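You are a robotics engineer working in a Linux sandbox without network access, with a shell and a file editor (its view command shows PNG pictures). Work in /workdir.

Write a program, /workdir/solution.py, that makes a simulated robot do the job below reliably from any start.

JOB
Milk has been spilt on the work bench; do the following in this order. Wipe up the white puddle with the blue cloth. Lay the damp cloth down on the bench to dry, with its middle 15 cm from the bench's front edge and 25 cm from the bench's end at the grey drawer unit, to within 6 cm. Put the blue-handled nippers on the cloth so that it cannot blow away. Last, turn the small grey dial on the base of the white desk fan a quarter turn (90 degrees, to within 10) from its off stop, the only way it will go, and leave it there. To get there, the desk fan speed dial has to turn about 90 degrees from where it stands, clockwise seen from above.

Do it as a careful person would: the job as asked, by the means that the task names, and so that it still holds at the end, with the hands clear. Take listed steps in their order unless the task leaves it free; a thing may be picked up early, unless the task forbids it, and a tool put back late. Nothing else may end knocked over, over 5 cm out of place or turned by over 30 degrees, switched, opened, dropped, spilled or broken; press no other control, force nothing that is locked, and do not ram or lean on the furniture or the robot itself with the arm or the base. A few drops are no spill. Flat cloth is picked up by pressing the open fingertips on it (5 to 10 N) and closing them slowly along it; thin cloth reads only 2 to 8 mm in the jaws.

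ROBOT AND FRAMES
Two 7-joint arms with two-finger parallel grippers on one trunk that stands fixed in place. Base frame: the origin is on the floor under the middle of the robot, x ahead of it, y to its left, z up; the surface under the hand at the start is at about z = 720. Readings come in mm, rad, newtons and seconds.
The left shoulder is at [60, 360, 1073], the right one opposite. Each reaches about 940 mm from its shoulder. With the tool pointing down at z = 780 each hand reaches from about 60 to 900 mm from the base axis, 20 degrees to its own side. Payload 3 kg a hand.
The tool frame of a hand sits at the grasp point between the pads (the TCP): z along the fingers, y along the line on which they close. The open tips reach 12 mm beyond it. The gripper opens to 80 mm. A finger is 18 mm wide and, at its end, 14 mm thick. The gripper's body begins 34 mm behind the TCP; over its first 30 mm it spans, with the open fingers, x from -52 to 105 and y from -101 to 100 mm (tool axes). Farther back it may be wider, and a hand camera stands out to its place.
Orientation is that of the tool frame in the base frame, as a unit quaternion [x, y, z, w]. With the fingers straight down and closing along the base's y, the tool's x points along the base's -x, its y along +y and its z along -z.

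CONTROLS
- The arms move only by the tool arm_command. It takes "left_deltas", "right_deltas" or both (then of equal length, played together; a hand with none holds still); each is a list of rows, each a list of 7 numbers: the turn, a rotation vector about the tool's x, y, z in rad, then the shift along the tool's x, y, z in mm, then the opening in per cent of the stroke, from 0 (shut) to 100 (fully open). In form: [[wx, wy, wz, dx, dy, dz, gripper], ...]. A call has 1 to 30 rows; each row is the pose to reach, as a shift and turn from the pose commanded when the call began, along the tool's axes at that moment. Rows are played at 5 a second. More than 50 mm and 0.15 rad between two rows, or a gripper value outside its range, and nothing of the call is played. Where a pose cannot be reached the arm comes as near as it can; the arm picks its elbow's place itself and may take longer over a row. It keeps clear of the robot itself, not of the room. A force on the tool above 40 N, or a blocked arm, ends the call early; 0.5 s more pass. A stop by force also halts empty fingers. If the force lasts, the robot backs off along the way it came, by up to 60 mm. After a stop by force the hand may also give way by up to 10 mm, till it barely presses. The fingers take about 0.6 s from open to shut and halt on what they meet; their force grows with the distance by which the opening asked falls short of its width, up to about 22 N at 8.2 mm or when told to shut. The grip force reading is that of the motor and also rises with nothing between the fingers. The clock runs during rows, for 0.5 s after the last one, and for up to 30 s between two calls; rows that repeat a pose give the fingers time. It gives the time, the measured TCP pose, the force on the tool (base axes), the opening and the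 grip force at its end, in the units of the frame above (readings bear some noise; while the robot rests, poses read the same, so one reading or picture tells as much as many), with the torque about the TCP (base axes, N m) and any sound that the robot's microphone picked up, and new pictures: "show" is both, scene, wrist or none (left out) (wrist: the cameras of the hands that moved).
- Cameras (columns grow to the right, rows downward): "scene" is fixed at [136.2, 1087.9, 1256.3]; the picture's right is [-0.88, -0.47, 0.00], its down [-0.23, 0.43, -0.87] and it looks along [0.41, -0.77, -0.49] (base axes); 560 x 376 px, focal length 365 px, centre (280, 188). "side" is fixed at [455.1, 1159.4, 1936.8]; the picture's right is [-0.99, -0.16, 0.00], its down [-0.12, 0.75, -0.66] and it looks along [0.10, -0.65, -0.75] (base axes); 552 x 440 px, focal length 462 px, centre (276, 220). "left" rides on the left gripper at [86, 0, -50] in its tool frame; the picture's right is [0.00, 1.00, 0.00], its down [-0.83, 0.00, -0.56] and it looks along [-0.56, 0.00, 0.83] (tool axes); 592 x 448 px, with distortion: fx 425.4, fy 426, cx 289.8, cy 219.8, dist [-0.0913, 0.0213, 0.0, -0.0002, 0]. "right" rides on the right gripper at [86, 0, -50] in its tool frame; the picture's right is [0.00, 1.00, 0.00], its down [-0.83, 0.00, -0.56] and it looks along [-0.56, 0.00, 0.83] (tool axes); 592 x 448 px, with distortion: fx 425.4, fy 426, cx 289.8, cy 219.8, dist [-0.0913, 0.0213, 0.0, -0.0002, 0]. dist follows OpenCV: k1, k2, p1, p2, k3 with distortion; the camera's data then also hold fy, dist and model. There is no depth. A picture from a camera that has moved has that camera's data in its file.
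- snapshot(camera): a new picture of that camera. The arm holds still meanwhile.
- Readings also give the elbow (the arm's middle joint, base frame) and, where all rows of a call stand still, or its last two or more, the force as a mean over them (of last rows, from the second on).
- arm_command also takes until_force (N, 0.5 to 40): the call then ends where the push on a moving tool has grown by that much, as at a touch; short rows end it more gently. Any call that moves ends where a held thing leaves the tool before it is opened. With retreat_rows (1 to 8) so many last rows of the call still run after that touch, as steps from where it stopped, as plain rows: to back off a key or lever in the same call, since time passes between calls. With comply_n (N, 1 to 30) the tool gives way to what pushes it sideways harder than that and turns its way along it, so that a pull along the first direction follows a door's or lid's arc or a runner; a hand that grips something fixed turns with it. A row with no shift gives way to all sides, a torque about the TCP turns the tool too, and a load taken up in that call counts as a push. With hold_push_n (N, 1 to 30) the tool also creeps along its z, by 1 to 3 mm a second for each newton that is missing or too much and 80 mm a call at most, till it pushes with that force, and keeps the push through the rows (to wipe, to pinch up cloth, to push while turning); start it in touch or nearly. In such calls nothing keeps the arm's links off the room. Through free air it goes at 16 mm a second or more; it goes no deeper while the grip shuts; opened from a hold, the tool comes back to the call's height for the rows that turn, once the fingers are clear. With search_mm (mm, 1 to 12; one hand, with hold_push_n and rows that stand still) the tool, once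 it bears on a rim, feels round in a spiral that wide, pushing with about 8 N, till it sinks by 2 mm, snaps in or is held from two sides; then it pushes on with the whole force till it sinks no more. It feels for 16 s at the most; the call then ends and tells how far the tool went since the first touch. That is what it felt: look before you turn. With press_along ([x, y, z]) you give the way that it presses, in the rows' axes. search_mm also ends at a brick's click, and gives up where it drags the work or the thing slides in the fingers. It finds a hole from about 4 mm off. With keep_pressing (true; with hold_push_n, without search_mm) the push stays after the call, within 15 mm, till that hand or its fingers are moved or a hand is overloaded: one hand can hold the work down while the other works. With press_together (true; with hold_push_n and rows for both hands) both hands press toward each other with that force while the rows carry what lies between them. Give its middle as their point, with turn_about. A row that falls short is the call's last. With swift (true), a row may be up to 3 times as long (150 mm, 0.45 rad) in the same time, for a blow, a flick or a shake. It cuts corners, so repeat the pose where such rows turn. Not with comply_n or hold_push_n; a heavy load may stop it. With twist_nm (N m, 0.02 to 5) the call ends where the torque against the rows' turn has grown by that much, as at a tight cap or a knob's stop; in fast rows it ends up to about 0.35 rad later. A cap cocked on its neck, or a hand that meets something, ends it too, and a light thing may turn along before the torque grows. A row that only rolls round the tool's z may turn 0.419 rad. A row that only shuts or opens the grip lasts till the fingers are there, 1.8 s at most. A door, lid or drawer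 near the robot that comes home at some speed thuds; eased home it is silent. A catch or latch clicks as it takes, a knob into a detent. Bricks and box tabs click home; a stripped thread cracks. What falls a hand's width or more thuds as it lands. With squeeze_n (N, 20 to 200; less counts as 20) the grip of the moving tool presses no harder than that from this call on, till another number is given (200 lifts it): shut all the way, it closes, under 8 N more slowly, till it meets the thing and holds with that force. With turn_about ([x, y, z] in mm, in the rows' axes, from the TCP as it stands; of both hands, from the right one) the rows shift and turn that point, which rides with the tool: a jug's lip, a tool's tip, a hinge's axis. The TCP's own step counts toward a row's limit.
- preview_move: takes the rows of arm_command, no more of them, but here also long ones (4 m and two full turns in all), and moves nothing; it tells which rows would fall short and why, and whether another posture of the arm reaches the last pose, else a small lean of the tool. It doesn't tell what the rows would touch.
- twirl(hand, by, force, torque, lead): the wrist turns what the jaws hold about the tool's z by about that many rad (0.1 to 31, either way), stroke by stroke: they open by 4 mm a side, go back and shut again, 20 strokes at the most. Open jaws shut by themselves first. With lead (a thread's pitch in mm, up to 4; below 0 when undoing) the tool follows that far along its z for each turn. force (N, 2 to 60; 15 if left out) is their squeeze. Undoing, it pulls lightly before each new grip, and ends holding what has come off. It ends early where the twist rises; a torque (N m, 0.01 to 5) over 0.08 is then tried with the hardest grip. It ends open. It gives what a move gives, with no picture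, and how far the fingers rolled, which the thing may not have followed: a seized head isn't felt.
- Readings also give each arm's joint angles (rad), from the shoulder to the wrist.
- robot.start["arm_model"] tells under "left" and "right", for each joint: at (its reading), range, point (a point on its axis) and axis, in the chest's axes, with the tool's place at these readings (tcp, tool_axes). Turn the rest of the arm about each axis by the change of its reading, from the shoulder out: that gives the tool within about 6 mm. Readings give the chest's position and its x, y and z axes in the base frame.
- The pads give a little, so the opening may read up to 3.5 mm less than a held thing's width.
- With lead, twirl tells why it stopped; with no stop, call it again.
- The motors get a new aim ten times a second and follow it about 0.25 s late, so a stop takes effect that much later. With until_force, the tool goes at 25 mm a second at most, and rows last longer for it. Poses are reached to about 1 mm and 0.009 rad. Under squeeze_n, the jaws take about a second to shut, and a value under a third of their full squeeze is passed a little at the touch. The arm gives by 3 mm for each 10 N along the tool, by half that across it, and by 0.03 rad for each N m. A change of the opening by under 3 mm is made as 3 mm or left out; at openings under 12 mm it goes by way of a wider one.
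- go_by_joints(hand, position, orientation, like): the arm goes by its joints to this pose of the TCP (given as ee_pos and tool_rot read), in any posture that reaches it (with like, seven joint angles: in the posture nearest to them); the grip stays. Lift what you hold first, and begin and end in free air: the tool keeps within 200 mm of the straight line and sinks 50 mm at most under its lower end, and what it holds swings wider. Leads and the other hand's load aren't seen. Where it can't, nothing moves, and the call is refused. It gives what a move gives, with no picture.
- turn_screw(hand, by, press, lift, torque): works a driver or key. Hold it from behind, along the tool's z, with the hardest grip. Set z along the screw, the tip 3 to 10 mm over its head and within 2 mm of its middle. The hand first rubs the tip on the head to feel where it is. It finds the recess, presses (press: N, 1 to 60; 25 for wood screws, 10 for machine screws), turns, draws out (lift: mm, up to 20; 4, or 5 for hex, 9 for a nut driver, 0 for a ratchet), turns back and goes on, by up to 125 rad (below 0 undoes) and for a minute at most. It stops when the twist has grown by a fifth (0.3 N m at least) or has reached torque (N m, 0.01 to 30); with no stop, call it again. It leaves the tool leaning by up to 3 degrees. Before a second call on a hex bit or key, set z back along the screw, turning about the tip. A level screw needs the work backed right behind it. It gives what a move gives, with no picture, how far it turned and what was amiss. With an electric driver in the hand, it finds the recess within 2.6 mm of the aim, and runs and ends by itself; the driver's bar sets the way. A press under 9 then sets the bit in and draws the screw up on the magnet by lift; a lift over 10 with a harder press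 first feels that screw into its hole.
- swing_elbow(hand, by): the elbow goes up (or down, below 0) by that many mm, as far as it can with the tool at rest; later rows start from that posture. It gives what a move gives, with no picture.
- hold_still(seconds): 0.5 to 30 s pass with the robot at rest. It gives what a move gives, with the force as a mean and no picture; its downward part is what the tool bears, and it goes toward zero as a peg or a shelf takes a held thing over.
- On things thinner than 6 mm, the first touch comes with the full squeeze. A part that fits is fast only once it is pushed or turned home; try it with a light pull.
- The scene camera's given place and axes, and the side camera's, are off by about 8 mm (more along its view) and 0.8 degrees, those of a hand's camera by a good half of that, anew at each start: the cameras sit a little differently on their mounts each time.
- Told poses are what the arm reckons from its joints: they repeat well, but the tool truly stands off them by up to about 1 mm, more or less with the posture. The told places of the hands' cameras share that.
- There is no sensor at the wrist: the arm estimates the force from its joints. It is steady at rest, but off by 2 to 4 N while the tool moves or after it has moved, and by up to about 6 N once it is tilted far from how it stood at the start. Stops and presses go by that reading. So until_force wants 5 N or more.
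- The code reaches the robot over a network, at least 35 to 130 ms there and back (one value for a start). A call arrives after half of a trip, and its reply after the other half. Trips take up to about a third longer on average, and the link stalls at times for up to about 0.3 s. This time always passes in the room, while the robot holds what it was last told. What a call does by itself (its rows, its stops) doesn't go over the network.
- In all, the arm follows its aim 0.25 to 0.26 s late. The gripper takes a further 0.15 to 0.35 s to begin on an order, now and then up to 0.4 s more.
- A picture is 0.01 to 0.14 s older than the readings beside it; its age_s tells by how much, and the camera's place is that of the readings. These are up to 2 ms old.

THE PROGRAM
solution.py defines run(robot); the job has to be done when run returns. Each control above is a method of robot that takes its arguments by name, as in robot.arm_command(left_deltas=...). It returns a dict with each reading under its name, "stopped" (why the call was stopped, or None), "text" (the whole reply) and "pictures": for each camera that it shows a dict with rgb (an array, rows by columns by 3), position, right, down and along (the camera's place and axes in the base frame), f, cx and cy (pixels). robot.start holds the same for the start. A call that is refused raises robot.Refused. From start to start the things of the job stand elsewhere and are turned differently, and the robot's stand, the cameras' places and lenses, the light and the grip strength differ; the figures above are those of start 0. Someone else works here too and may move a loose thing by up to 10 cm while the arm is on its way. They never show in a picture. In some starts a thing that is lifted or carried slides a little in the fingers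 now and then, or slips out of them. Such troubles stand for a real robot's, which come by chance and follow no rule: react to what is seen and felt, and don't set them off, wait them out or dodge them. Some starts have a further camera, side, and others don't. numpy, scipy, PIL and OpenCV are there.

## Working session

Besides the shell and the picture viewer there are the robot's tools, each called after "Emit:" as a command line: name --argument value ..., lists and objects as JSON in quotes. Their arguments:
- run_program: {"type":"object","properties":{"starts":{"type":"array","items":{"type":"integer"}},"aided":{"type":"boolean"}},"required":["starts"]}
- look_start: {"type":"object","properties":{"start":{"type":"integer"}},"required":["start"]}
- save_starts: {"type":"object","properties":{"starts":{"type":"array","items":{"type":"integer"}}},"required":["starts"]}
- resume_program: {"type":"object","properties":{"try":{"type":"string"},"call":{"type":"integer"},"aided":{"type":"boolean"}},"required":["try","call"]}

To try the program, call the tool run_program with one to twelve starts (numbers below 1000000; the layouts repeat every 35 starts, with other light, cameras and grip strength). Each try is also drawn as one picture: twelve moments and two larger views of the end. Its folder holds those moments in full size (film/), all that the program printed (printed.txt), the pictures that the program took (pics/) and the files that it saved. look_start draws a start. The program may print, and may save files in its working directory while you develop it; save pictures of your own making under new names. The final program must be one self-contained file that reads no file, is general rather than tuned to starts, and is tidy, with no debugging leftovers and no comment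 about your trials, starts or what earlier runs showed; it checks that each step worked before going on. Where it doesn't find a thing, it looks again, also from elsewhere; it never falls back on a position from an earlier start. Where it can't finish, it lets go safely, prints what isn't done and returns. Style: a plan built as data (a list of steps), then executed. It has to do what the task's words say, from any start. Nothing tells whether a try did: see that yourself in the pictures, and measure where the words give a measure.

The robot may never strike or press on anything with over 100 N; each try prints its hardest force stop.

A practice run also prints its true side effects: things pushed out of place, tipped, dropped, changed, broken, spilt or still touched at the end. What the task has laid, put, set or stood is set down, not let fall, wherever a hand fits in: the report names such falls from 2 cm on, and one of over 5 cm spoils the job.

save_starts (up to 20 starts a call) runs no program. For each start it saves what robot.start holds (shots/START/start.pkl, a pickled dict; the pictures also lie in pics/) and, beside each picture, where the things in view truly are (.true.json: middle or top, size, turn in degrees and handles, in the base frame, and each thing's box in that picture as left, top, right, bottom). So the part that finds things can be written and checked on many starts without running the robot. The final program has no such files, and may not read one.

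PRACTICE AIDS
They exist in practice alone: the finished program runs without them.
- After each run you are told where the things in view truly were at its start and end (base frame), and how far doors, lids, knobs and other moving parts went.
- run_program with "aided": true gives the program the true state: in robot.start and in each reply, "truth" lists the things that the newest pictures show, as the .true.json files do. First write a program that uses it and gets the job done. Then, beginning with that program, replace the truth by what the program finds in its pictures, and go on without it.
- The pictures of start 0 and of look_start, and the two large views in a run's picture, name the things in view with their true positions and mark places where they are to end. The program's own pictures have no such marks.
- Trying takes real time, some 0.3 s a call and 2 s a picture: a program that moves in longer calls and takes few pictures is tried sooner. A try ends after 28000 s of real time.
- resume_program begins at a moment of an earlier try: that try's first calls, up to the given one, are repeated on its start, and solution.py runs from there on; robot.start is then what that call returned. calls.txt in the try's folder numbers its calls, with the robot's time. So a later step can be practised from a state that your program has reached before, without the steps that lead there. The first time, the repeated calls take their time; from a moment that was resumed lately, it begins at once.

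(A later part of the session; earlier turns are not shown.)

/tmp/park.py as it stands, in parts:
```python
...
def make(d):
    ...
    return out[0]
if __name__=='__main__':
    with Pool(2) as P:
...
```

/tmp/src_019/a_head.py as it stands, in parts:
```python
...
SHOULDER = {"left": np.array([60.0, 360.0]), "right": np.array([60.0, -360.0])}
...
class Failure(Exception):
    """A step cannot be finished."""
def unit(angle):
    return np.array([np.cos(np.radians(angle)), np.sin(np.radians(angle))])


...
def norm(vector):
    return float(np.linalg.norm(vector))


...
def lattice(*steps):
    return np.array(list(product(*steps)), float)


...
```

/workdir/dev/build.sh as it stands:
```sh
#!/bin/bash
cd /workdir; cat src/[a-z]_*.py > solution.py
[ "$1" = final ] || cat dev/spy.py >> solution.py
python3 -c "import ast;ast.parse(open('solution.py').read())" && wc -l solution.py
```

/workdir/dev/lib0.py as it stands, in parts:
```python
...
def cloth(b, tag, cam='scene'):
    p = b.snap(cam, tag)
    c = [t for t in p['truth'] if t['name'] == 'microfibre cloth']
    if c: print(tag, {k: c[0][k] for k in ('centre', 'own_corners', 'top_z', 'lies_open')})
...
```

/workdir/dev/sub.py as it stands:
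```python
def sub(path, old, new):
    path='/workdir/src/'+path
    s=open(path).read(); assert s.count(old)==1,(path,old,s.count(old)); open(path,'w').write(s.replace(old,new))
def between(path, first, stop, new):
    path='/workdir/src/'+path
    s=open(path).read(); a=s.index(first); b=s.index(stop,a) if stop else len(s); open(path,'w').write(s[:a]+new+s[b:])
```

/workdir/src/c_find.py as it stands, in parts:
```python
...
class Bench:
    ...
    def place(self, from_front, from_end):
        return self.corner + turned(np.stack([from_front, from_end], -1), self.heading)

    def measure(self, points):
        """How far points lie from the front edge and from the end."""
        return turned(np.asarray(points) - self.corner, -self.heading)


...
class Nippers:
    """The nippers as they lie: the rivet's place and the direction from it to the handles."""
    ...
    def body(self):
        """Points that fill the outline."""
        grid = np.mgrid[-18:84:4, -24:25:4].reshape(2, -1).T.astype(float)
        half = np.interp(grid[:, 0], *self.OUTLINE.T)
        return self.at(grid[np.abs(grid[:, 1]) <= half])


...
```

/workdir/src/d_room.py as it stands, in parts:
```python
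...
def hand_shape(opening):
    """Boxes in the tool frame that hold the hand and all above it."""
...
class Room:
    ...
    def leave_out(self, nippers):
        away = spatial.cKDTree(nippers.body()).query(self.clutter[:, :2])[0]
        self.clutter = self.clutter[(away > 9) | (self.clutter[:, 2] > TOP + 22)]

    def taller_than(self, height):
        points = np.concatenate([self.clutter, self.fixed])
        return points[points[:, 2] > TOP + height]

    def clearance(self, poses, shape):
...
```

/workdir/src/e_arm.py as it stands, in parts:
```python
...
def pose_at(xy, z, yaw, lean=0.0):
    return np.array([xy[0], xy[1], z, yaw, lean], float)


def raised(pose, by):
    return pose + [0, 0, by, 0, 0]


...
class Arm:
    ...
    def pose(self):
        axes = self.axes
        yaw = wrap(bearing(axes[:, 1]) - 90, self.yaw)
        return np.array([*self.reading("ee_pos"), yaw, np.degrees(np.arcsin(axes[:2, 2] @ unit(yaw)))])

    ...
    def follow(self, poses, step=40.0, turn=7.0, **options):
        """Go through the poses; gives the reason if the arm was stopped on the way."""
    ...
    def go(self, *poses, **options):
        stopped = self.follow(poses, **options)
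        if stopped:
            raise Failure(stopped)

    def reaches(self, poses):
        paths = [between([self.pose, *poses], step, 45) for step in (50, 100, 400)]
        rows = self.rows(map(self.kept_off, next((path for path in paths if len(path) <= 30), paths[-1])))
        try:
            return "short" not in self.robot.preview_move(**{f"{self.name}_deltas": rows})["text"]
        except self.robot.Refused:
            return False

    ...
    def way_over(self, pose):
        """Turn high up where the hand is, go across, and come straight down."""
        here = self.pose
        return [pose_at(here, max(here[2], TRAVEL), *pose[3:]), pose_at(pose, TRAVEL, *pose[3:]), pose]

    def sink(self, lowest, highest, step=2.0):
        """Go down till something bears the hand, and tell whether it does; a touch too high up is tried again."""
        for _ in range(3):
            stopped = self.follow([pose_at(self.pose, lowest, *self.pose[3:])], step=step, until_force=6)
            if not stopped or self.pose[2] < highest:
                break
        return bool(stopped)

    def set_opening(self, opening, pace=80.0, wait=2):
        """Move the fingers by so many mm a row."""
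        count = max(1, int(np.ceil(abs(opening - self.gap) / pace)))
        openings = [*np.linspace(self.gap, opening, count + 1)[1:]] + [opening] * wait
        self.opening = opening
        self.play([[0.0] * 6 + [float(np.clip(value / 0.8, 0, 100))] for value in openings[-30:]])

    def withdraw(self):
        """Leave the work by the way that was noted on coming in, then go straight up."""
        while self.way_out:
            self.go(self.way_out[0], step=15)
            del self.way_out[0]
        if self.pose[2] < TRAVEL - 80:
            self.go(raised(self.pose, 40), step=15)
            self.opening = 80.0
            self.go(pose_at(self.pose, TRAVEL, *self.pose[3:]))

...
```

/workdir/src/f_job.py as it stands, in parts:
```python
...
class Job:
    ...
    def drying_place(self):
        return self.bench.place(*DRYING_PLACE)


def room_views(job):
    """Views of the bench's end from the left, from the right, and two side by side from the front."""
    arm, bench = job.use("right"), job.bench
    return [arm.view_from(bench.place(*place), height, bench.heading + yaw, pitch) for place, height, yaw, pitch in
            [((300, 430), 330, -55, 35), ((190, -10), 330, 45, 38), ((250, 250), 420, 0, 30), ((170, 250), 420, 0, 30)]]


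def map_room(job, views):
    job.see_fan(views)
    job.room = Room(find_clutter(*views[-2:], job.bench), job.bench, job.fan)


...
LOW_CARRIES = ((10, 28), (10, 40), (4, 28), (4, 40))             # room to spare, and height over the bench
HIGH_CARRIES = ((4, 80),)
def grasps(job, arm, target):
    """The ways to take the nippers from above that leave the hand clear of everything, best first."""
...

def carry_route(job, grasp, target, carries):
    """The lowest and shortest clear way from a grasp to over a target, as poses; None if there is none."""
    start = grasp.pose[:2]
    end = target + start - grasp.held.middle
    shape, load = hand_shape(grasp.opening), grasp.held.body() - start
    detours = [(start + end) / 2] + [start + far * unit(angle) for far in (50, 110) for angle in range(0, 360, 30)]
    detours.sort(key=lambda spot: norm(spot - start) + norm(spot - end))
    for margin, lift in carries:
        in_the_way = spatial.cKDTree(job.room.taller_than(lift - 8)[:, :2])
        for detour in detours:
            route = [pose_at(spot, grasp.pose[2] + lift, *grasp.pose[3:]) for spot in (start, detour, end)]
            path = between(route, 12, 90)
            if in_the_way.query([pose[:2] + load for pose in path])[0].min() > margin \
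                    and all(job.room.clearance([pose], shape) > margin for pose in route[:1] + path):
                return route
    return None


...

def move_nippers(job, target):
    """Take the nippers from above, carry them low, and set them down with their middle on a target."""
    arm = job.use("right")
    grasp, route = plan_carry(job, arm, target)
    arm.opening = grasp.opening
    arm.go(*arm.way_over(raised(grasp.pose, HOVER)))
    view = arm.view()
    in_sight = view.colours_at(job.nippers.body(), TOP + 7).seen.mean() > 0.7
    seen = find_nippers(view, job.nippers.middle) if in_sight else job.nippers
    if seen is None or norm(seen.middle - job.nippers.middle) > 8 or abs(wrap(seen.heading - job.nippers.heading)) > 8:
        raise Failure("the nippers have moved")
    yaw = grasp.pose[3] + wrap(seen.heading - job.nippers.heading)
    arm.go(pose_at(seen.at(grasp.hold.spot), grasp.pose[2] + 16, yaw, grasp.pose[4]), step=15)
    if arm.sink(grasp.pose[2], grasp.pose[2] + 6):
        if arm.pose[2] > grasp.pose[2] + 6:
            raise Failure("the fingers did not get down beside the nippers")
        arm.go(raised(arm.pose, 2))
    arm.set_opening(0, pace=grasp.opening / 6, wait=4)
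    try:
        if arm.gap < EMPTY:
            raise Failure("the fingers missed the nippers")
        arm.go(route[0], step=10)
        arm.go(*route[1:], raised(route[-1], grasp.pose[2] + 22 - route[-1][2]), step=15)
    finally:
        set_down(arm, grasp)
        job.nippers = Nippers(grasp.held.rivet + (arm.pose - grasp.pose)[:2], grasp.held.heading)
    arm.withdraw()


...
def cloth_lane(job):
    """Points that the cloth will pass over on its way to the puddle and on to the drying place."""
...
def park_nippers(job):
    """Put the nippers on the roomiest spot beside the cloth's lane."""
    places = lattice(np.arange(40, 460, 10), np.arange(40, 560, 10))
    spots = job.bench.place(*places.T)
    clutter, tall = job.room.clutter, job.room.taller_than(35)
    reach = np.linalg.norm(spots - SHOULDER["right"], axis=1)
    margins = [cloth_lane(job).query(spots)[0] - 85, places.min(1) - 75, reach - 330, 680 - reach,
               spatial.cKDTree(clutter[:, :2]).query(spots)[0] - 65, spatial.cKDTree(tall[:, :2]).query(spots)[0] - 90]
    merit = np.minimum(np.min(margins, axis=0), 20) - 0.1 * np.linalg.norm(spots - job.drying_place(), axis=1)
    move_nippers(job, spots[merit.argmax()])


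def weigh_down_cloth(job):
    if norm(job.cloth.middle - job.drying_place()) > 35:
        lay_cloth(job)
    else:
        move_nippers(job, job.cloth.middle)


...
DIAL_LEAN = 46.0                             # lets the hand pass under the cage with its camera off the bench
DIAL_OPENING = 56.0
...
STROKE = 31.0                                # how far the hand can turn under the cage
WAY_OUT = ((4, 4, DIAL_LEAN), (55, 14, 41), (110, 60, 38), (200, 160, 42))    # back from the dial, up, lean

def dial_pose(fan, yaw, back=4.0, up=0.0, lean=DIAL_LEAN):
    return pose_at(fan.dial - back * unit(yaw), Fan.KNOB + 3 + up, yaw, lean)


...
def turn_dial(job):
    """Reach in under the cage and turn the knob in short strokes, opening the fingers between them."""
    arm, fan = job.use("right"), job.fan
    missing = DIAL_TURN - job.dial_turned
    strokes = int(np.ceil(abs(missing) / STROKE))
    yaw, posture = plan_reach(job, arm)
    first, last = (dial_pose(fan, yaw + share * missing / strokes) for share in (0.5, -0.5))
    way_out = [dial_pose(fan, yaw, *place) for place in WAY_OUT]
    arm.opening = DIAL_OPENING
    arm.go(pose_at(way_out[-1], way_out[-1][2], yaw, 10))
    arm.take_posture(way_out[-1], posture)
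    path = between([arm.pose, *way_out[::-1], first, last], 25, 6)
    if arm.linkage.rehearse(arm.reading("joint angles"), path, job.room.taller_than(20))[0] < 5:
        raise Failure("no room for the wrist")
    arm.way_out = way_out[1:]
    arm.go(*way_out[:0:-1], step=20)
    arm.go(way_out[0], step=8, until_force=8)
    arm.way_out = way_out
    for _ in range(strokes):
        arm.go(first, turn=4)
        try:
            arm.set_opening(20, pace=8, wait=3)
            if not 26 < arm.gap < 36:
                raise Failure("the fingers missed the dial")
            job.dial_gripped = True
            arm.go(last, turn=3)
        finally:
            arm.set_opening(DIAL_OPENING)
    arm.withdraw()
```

```bash
cd /workdir; cat > /tmp/e1.py <<'E'
exec(open('/workdir/dev/sub.py').read())
F='f_job.py'
between(F,'def carry_route(','def move_nippers(','''def landing(job, grasp, targets):
    """The pose that sets the nippers down on the first target where the hand has room; None if there is none."""
    poses = (grasp.pose + [*(target - grasp.held.middle), 0, 0, 0] for target in targets)
    return next((pose for pose in poses if job.room.clearance([pose], hand_shape(grasp.opening)) > 12), None)


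def carry_route(job, grasp, end, carries):
    """The lowest and shortest clear way from over a grasp to over a spot, as poses; None if there is none."""
    start = grasp.pose[:2]
    shape, load = hand_shape(grasp.opening), grasp.held.body() - start
    detours = [(start + end) / 2] + [start + far * unit(angle) for far in (50, 110) for angle in range(0, 360, 30)]
    detours.sort(key=lambda spot: norm(spot - start) + norm(spot - end))
    for margin, lift in carries:
        in_the_way = spatial.cKDTree(job.room.taller_than(lift - 8)[:, :2])
        for detour in detours:
            route = [pose_at(spot, grasp.pose[2] + lift, *grasp.pose[3:]) for spot in (start, detour, end)]
            path = between(route, 12, 90)
            if in_the_way.query([pose[:2] + load for pose in path])[0].min() > margin \\
                    and all(job.room.clearance([pose], shape) > margin for pose in route[:1] + path):
                return route
    return None


def plan_carry(job, arm, targets):
    for carries, grasp in product((LOW_CARRIES, HIGH_CARRIES), grasps(job, arm, targets[0])[:30]):
        down = landing(job, grasp, targets)
        route = down is not None and carry_route(job, grasp, down[:2], carries)
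        approach = arm.way_over(grasp.pose)
        if route and job.room.clearance(between(approach[:2], 25, 90), hand_shape(80)) > 4 \\
                and arm.reaches([*approach, *route, down]):
            return grasp, route
    map_room(job, room_views(job))
    raise Failure("no clear way to take the nippers")


''')
sub(F,'''def move_nippers(job, target):
    """Take the nippers from above, carry them low, and set them down with their middle on a target."""''','''def move_nippers(job, targets):
    """Take the nippers from above, carry them low, and set them down with their middle on one of the targets."""''')
sub(F,'grasp, route = plan_carry(job, arm, target)','grasp, route = plan_carry(job, arm, targets)')
sub(F,'move_nippers(job, spots[merit.argmax()])','move_nippers(job, spots[np.argsort(-merit)[:60]])')
sub(F,'move_nippers(job, job.cloth.middle)','move_nippers(job, [job.cloth.middle])')
E
python3 /tmp/e1.py; python3 /tmp/park.py $(ls runs/01[6-9]*/log.pkl runs/021*/log.pkl runs/025*/log.pkl | cut -d/ -f2) | grep -v "lane clear"
```

```text
017_start113 lay 8 hold (52, 20.5) yaw 12 to [340. 220.] down-room 15 lane 39 clutter 44 0.1s
017_start123 lay 18 hold (52, 20.5) yaw 60 to [340. 230.] down-room 15 lane 45 clutter 31 0.1s
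017_start130 lay 25 hold (52, -20.5) yaw 61 to [340. 220.] down-room 25 lane 48 clutter 22 0.1s
017_start133 lay 28 hold (52, -20.5) yaw 56 to [340. 220.] down-room 15 lane 57 clutter 29 0.1s
019_start109 lay 4 hold (52, 20.5) yaw 14 to [340. 230.] down-room 16 lane 38 clutter 42 0.2s
019_start112 lay 7 hold (52, 20.5) yaw 77 to [150.  70.] down-room 25 lane 31 clutter 133 0.2s
019_start127 lay 22 hold (52, 20.5) yaw 78 to [150.  70.] down-room 25 lane 32 clutter 133 0.2s
019_start129 lay 24 hold (52, -20.5) yaw 90 to [140.  70.] down-room 25 lane 29 clutter 142 0.1s
019_start134 lay 29 hold (52, 20.5) yaw 26 to [330. 260.] down-room 18 lane 25 clutter 39 0.1s
019_start135 lay 30 hold (52, 20.5) yaw 4 to [130.  70.] down-room 25 lane 55 clutter 125 0.1s
021_start142 lay 2 hold (52, -20.5) yaw 81 to [180.  70.] down-room 25 lane 29 clutter 105 0.1s
021_start143 lay 3 hold (52, 20.5) yaw 12 to [140.  70.] down-room 25 lane 58 clutter 117 0.1s
021_start145 lay 5 hold (52, -20.5) yaw 37 to [340. 220.] down-room 20 lane 37 clutter 25 0.1s
021_start146 lay 6 hold (52, -20.5) yaw 123 to [190.  70.] down-room 25 lane 26 clutter 81 0.1s
021_start151 lay 11 hold (52, 20.5) yaw 2 to [330. 260.] down-room 25 lane 29 clutter 41 0.1s
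021_start153 lay 13 hold (52, 20.5) yaw 85 to [150.  70.] down-room 25 lane 27 clutter 123 0.1s
021_start157 lay 17 hold (52, 20.5) yaw -43 to [350. 220.] down-room 15 lane 46 clutter 34 0.1s
021_start159 lay 19 hold (52, -20.5) yaw 83 to [190.  70.] down-room 25 lane 30 clutter 94 0.1s
021_start161 lay 21 hold (52, 20.5) yaw -9 to [340. 230.] down-room 13 lane 39 clutter 44 0.1s
021_start163 lay 23 hold (52, -20.5) yaw 131 to [340. 220.] down-room 17 lane 47 clutter 21 0.1s
025_start214 lay 4 hold (52, 20.5) yaw 14 to [340. 230.] down-room 13 lane 38 clutter 41 0.2s
025_start240 lay 30 hold (52, 20.5) yaw 4 to [150.  70.] down-room 25 lane 55 clutter 106 0.1s
```

```bash
cd /workdir; cat > /tmp/e2.py <<'E'
exec(open('/workdir/dev/sub.py').read())
F='f_job.py'
between(F,'def park_nippers(','def weigh_down_cloth(','''def park_nippers(job):
    """Put the nippers on a roomy spot beside the cloth's lane."""
    spots = job.bench.place(*lattice(np.arange(40, 460, 8), np.arange(40, 560, 8)).T)
    bodies = spots[:, None] + job.nippers.body() - job.nippers.middle
    reach = np.linalg.norm(spots - SHOULDER["right"], axis=1)
    margins = [cloth_lane(job).query(bodies)[0].min(1) - 32, job.bench.measure(bodies).min((1, 2)) - 40,
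               spatial.cKDTree(job.room.clutter[:, :2]).query(bodies)[0].min(1) - 15, reach - 330, 680 - reach]
    merit = np.minimum(np.min(margins, axis=0), 15) - 0.1 * np.linalg.norm(spots - job.drying_place(), axis=1)
    move_nippers(job, spots[np.argsort(-merit)[:100]])


''')
E
python3 /tmp/e2.py; grep -n "def measure" -A4 src/c_find.py; grep -n "def body" -A10 src/c_find.py;  python3 /tmp/park.py $(ls runs/01[6-9]*/log.pkl runs/021*/log.pkl runs/025*/log.pkl | cut -d/ -f2) | grep -v "lane clear"
```

```text
14:    def measure(self, points):
15-        """How far points lie from the front edge and from the end."""
16-        return turned(np.asarray(points) - self.corner, -self.heading)
17-
18-
131:    def body(self):
132-        """Points that fill the outline."""
133-        grid = np.mgrid[-18:84:4, -24:25:4].reshape(2, -1).T.astype(float)
134-        half = np.interp(grid[:, 0], *self.OUTLINE.T)
135-        return self.at(grid[np.abs(grid[:, 1]) <= half])
136-
137-
138-def find_nippers(view, near=None):
139-    """Match the nippers' shape, blue handles on a steel head, to the picture."""
140-    flat = whole_map(view, 1.5, TOP + 7) if near is None else Map(view, near, 170, 1.0, TOP + 7)
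141-    if not flat.blue.any():
017_start113 lay 8 hold (52, 20.5) yaw 12 to [352. 200.] down-room 17 lane 51 clutter 34 0.1s
017_start123 lay 18 hold (52, 20.5) yaw 60 to [344. 248.] down-room 21 lane 48 clutter 36 0.1s
017_start130 lay 25 hold (52, -20.5) yaw 61 to [344. 248.] down-room 25 lane 52 clutter 41 0.1s
017_start133 lay 28 hold (52, -20.5) yaw 56 to [336. 224.] down-room 16 lane 52 clutter 33 0.1s
019_start109 lay 4 hold (52, 20.5) yaw 14 to [352. 208.] down-room 18 lane 51 clutter 42 0.2s
019_start112 lay 7 hold (52, 20.5) yaw 77 to [336. 264.] down-room 12 lane 48 clutter 53 0.2s
019_start127 lay 22 hold (52, 20.5) yaw 78 to [328. 264.] down-room 13 lane 41 clutter 62 0.2s
019_start129 lay 24 hold (52, -20.5) yaw 90 to [320. 256.] down-room 14 lane 46 clutter 59 0.1s
019_start134 lay 29 hold (52, 20.5) yaw 26 to [360. 224.] down-room 12 lane 55 clutter 32 0.1s
019_start135 lay 30 hold (52, 20.5) yaw 4 to [160.  80.] down-room 25 lane 45 clutter 95 0.1s
021_start142 lay 2 hold (52, -20.5) yaw 81 to [328. 248.] down-room 21 lane 50 clutter 52 0.1s
021_start143 lay 3 hold (52, 20.5) yaw 12 to [152.  80.] down-room 25 lane 49 clutter 104 0.1s
021_start145 lay 5 hold (52, -20.5) yaw 37 to [352. 232.] down-room 25 lane 49 clutter 31 0.1s
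021_start146 lay 6 hold (52, 20.5) yaw 133 to [352. 296.] down-room 13 lane 52 clutter 31 0.2s
021_start151 lay 11 hold (52, 20.5) yaw 2 to [352. 248.] down-room 16 lane 51 clutter 31 0.1s
021_start153 lay 13 hold (52, 20.5) yaw 85 to [320. 232.] down-room 18 lane 49 clutter 37 0.2s
021_start157 lay 17 hold (52, 20.5) yaw 137 to [352. 216.] down-room 15 lane 49 clutter 30 0.1s
021_start159 lay 19 hold (52, -20.5) yaw 83 to [336. 248.] down-room 13 lane 60 clutter 53 0.1s
021_start161 lay 21 hold (52, 20.5) yaw -9 to [200.  88.] down-room 25 lane 40 clutter 52 0.1s
021_start163 lay 23 hold (52, -20.5) yaw 131 to [336. 232.] down-room 15 lane 43 clutter 34 0.2s
025_start214 lay 4 hold (52, 20.5) yaw 14 to [352. 208.] down-room 14 lane 51 clutter 41 0.2s
025_start240 lay 30 hold (52, 20.5) yaw 4 to [160.  80.] down-room 25 lane 45 clutter 96 0.1s
```

```bash
cd /workdir; cat > /tmp/e3.py <<'E'
exec(open('/workdir/dev/sub.py').read())
F='f_job.py'
between(F,'def park_nippers(','def weigh_down_cloth(','''def park_nippers(job):
    """Put the nippers on a roomy spot beside the cloth's lane, not far from their way to the drying place."""
    spots = job.bench.place(*lattice(np.arange(40, 460, 8), np.arange(40, 560, 8)).T)
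    bodies = spots[:, None] + job.nippers.body() - job.nippers.middle
    reach, there, onward = (np.linalg.norm(spots - spot, axis=1)
                            for spot in (SHOULDER["right"], job.nippers.middle, job.drying_place()))
    room = np.min([cloth_lane(job).query(bodies)[0].min(1) - 32, job.bench.measure(bodies).min((1, 2)) - 40,
                   spatial.cKDTree(job.room.clutter[:, :2]).query(bodies)[0].min(1) - 15, reach - 330, 680 - reach], 0)
    merit = np.minimum(room, 15) + 4 * np.minimum(room, 0) - 0.08 * (there + onward)
    move_nippers(job, spots[np.argsort(-merit)[:150]])


''')
E
python3 /tmp/e3.py; python3 /tmp/park.py $(ls runs/01[6-9]*/log.pkl runs/021*/log.pkl runs/025*/log.pkl | cut -d/ -f2) | grep -v "lane clear"
```

```text
017_start113 lay 8 hold (52, 20.5) yaw 12 to [352. 200.] down-room 17 lane 51 clutter 34 0.1s
017_start123 lay 18 hold (52, 20.5) yaw 60 to [344. 256.] down-room 25 lane 48 clutter 34 0.1s
017_start130 lay 25 hold (52, -20.5) yaw 61 to [344. 232.] down-room 25 lane 52 clutter 34 0.1s
017_start133 lay 28 hold (52, -20.5) yaw 56 to [336. 224.] down-room 16 lane 52 clutter 33 0.1s
019_start109 lay 4 hold (52, 20.5) yaw 14 to [352. 208.] down-room 18 lane 51 clutter 42 0.2s
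019_start112 lay 7 hold (52, 20.5) yaw 77 to [336. 264.] down-room 12 lane 48 clutter 53 0.2s
019_start127 lay 22 hold (52, 20.5) yaw 78 to [328. 264.] down-room 13 lane 41 clutter 62 0.2s
019_start129 lay 24 hold (52, -20.5) yaw 90 to [320. 312.] down-room 14 lane 46 clutter 67 0.1s
019_start134 lay 29 hold (52, 20.5) yaw 26 to [352. 360.] down-room 21 lane 47 clutter 32 0.1s
019_start135 lay 30 hold (52, 20.5) yaw 4 to [352. 368.] down-room 25 lane 49 clutter 27 0.1s
021_start142 lay 2 hold (52, -20.5) yaw 81 to [328. 240.] down-room 20 lane 50 clutter 44 0.1s
021_start143 lay 3 hold (52, 20.5) yaw 12 to [152.  88.] down-room 25 lane 41 clutter 104 0.1s
021_start145 lay 5 hold (52, -20.5) yaw 37 to [352. 232.] down-room 25 lane 49 clutter 31 0.1s
021_start146 lay 6 hold (52, 20.5) yaw 133 to [344. 224.] down-room 12 lane 44 clutter 36 0.3s
021_start151 lay 11 hold (52, 20.5) yaw 2 to [352. 248.] down-room 16 lane 51 clutter 31 0.1s
021_start153 lay 13 hold (52, 20.5) yaw 85 to [320. 232.] down-room 18 lane 49 clutter 37 0.1s
021_start157 lay 17 hold (52, 20.5) yaw -43 to [352. 216.] down-room 15 lane 49 clutter 30 0.1s
021_start159 lay 19 hold (52, -20.5) yaw 83 to [336. 248.] down-room 13 lane 60 clutter 53 0.1s
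021_start161 lay 21 hold (52, 20.5) yaw -9 to [200.  88.] down-room 25 lane 40 clutter 52 0.1s
021_start163 lay 23 hold (52, -20.5) yaw 131 to [336. 232.] down-room 15 lane 43 clutter 34 0.1s
025_start214 lay 4 hold (52, 20.5) yaw 14 to [352. 208.] down-room 14 lane 51 clutter 41 0.2s
025_start240 lay 30 hold (52, 20.5) yaw 4 to [352. 368.] down-room 25 lane 49 clutter 28 0.1s
```

```bash
cd /workdir; python3 /tmp/e2.py; cat > /tmp/e4.py <<'E'
exec(open('/workdir/dev/sub.py').read())
F='f_job.py'
sub(F,'WAY_OUT = ((4, 4, DIAL_LEAN),','WAY_OUT = ((8, 4, DIAL_LEAN),')
sub(F,'Fan.KNOB + 3 + up','Fan.KNOB + 4 + up')
sub(F,'"""Reach in under the cage and turn the knob in short strokes, opening the fingers between them."""',
      '"""Reach in under the cage and turn the knob in short strokes, with the fingers open and lifted between them."""')
sub(F,'''        arm.go(first, turn=4)
''','''        arm.go(dial_pose(fan, first[3], *WAY_OUT[0]), turn=3)
        arm.go(first)
''')
sub(F,'''            arm.set_opening(DIAL_OPENING)
    arm.withdraw()''','''            arm.set_opening(DIAL_OPENING)
            arm.go(dial_pose(fan, arm.pose[3], *WAY_OUT[0]))
    arm.withdraw()''')
F='e_arm.py'
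sub(F,'self.go(self.way_out[0], step=15)','self.go(self.way_out[0], step=15, turn=3)')
sub(F,'''        for _ in range(3):
            stopped = self.follow([pose_at(self.pose, lowest''','''        for attempt in range(3):
            if attempt:
                self.follow([raised(self.pose, 3)])
            stopped = self.follow([pose_at(self.pose, lowest''')
E
python3 /tmp/e4.py; dev/build.sh; grep -n "def turn_dial" -A34 src/f_job.py
```

```text
1270 solution.py
372:def turn_dial(job):
373-    """Reach in under the cage and turn the knob in short strokes, with the fingers open and lifted between them."""
374-    arm, fan = job.use("right"), job.fan
375-    missing = DIAL_TURN - job.dial_turned
376-    strokes = int(np.ceil(abs(missing) / STROKE))
377-    yaw, posture = plan_reach(job, arm)
378-    first, last = (dial_pose(fan, yaw + share * missing / strokes) for share in (0.5, -0.5))
379-    way_out = [dial_pose(fan, yaw, *place) for place in WAY_OUT]
380-    arm.opening = DIAL_OPENING
381-    arm.go(pose_at(way_out[-1], way_out[-1][2], yaw, 10))
382-    arm.take_posture(way_out[-1], posture)
383-    path = between([arm.pose, *way_out[::-1], first, last], 25, 6)
384-    if arm.linkage.rehearse(arm.reading("joint angles"), path, job.room.taller_than(20))[0] < 5:
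385-        raise Failure("no room for the wrist")
386-    arm.way_out = way_out[1:]
387-    arm.go(*way_out[:0:-1], step=20)
388-    arm.go(way_out[0], step=8, until_force=8)
389-    arm.way_out = way_out
390-    for _ in range(strokes):
391-        arm.go(dial_pose(fan, first[3], *WAY_OUT[0]), turn=3)
392-        arm.go(first)
393-        try:
394-            arm.set_opening(20, pace=8, wait=3)
395-            if not 26 < arm.gap < 36:
396-                raise Failure("the fingers missed the dial")
397-            job.dial_gripped = True
398-            arm.go(last, turn=3)
399-        finally:
400-            arm.set_opening(DIAL_OPENING)
401-            arm.go(dial_pose(fan, arm.pose[3], *WAY_OUT[0]))
402-    arm.withdraw()
```

```bash
cd /workdir; cat > /tmp/park2.py <<'E'
exec(open('/tmp/park.py').read().split('def one')[0])
def one(d):
    global move_nippers
    job,arm=make(d); out=[d]
    def mn(job,t):
        g,r=plan_carry(job,arm,t); end=pose_at(r[-1],*g.pose[2:]); n=Nippers(g.held.rivet+(end-g.pose)[:2],g.held.heading)
        out.append('%s y%.0f l%.0f up%.0f>%s r%.0f/%.0f'%(g.hold.spot,g.pose[3],g.pose[4],r[0][2]-g.pose[2],job.bench.measure(n.middle).round().astype(int),job.room.clearance([g.pose],hand_shape(g.opening)),job.room.clearance([end],hand_shape(g.opening)))); job.nippers=n; job.room.leave_out(n)
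    move_nippers=mn
    try:
        if cloth_lane(job).query(job.nippers.body())[0].min()<=18: park_nippers(job)
        mn(job,[job.drying_place()])
    except Exception as e: out.append(repr(e))
    return ' | '.join(out)
if __name__=='__main__':
    with Pool(2) as P:
        for s in P.map(one,sys.argv[1:]): print(s)
E
python3 /tmp/park2.py $(ls runs/01[6-9]*/log.pkl runs/021*/log.pkl runs/025*/log.pkl | cut -d/ -f2)
```

```text
017_start113 | (52, 20.5) y12 l0 up28>[352 200] r25/17 | (52, 20.5) y12 l0 up28>[150 250] r17/25
017_start123 | (52, 20.5) y60 l0 up28>[344 248] r25/21 | (52, 20.5) y60 l0 up28>[150 250] r21/25
017_start130 | (52, -20.5) y61 l0 up28>[344 248] r25/25 | (52, -20.5) y61 l0 up28>[150 250] r25/25
017_start133 | (52, -20.5) y56 l0 up28>[336 224] r25/16 | (52, -20.5) y56 l0 up28>[150 250] r16/25
018_start114 | (-8, 0) y84 l0 up28>[150 250] r21/25
018_start119 | (52, 20.5) y134 l0 up28>[150 250] r9/25
018_start120 | (52, 20.5) y68 l20 up40>[150 250] r13/25
018_start136 | (-8, 0) y18 l0 up40>[150 250] r14/25
018_start137 | (52, -20.5) y106 l0 up28>[150 250] r18/25
018_start138 | (52, -20.5) y94 l0 up28>[150 250] r11/25
019_start106 | (52, 20.5) y89 l0 up28>[150 250] r18/25
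019_start109 | (52, 20.5) y14 l0 up28>[352 208] r25/18 | (52, 20.5) y14 l0 up28>[150 250] r18/25
019_start112 | (52, 20.5) y77 l0 up28>[336 264] r25/12 | (52, -20.5) y67 l0 up28>[150 250] r25/25
019_start121 | (52, 20.5) y-90 l0 up28>[150 250] r25/25
019_start127 | (52, 20.5) y78 l0 up28>[328 264] r25/13 | (52, -20.5) y68 l0 up28>[150 250] r25/25
019_start129 | (52, -20.5) y90 l0 up28>[320 256] r25/14 | (52, -20.5) y90 l0 up28>[150 250] r14/25
019_start134 | (52, 20.5) y26 l0 up28>[360 224] r25/12 | (52, -20.5) y16 l0 up28>[150 250] r18/25
019_start135 | (52, 20.5) y4 l0 up28>[160  80] r25/25 | (52, 20.5) y4 l0 up28>[150 250] r25/25
021_start141 | (52, 20.5) y89 l0 up28>[150 250] r15/25
021_start142 | (52, -20.5) y81 l0 up28>[328 248] r25/21 | (52, -20.5) y81 l0 up28>[150 250] r21/25
021_start143 | (52, 20.5) y12 l0 up28>[152  80] r25/25 | (52, 20.5) y12 l0 up28>[150 250] r25/25
021_start145 | (52, -20.5) y37 l0 up28>[352 232] r25/25 | (52, 20.5) y47 l0 up28>[150 250] r25/25
021_start146 | (52, 20.5) y133 l0 up28>[352 296] r25/13 | (52, 20.5) y133 l0 up28>[150 250] r13/25
021_start151 | (52, 20.5) y2 l0 up28>[352 248] r25/16 | (52, 20.5) y2 l0 up28>[150 250] r16/25
021_start153 | (52, 20.5) y85 l0 up28>[320 232] r6/18 | (52, 20.5) y85 l0 up28>[150 250] r18/25
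021_start157 | (52, 20.5) y137 l0 up28>[352 216] r25/15 | (52, 20.5) y137 l0 up28>[150 250] r15/25
021_start159 | (52, -20.5) y83 l0 up28>[336 248] r23/13 | (52, -20.5) y83 l0 up28>[150 250] r13/25
021_start160 | (38, 0) y6 l0 up28>[150 250] r14/25
021_start161 | (52, 20.5) y-9 l0 up28>[200  88] r25/25 | (52, 20.5) y-9 l0 up28>[150 250] r25/25
021_start163 | (52, -20.5) y131 l0 up28>[336 232] r21/15 | (52, -20.5) y131 l0 up28>[150 250] r15/25
025_start214 | (52, 20.5) y14 l0 up28>[352 208] r25/14 | (52, 20.5) y14 l0 up28>[150 250] r14/25
025_start220 | (52, 20.5) y92 l0 up28>[150 250] r24/25
025_start240 | (52, 20.5) y4 l0 up28>[160  80] r25/25 | (52, 20.5) y4 l0 up28>[150 250] r25/25
```

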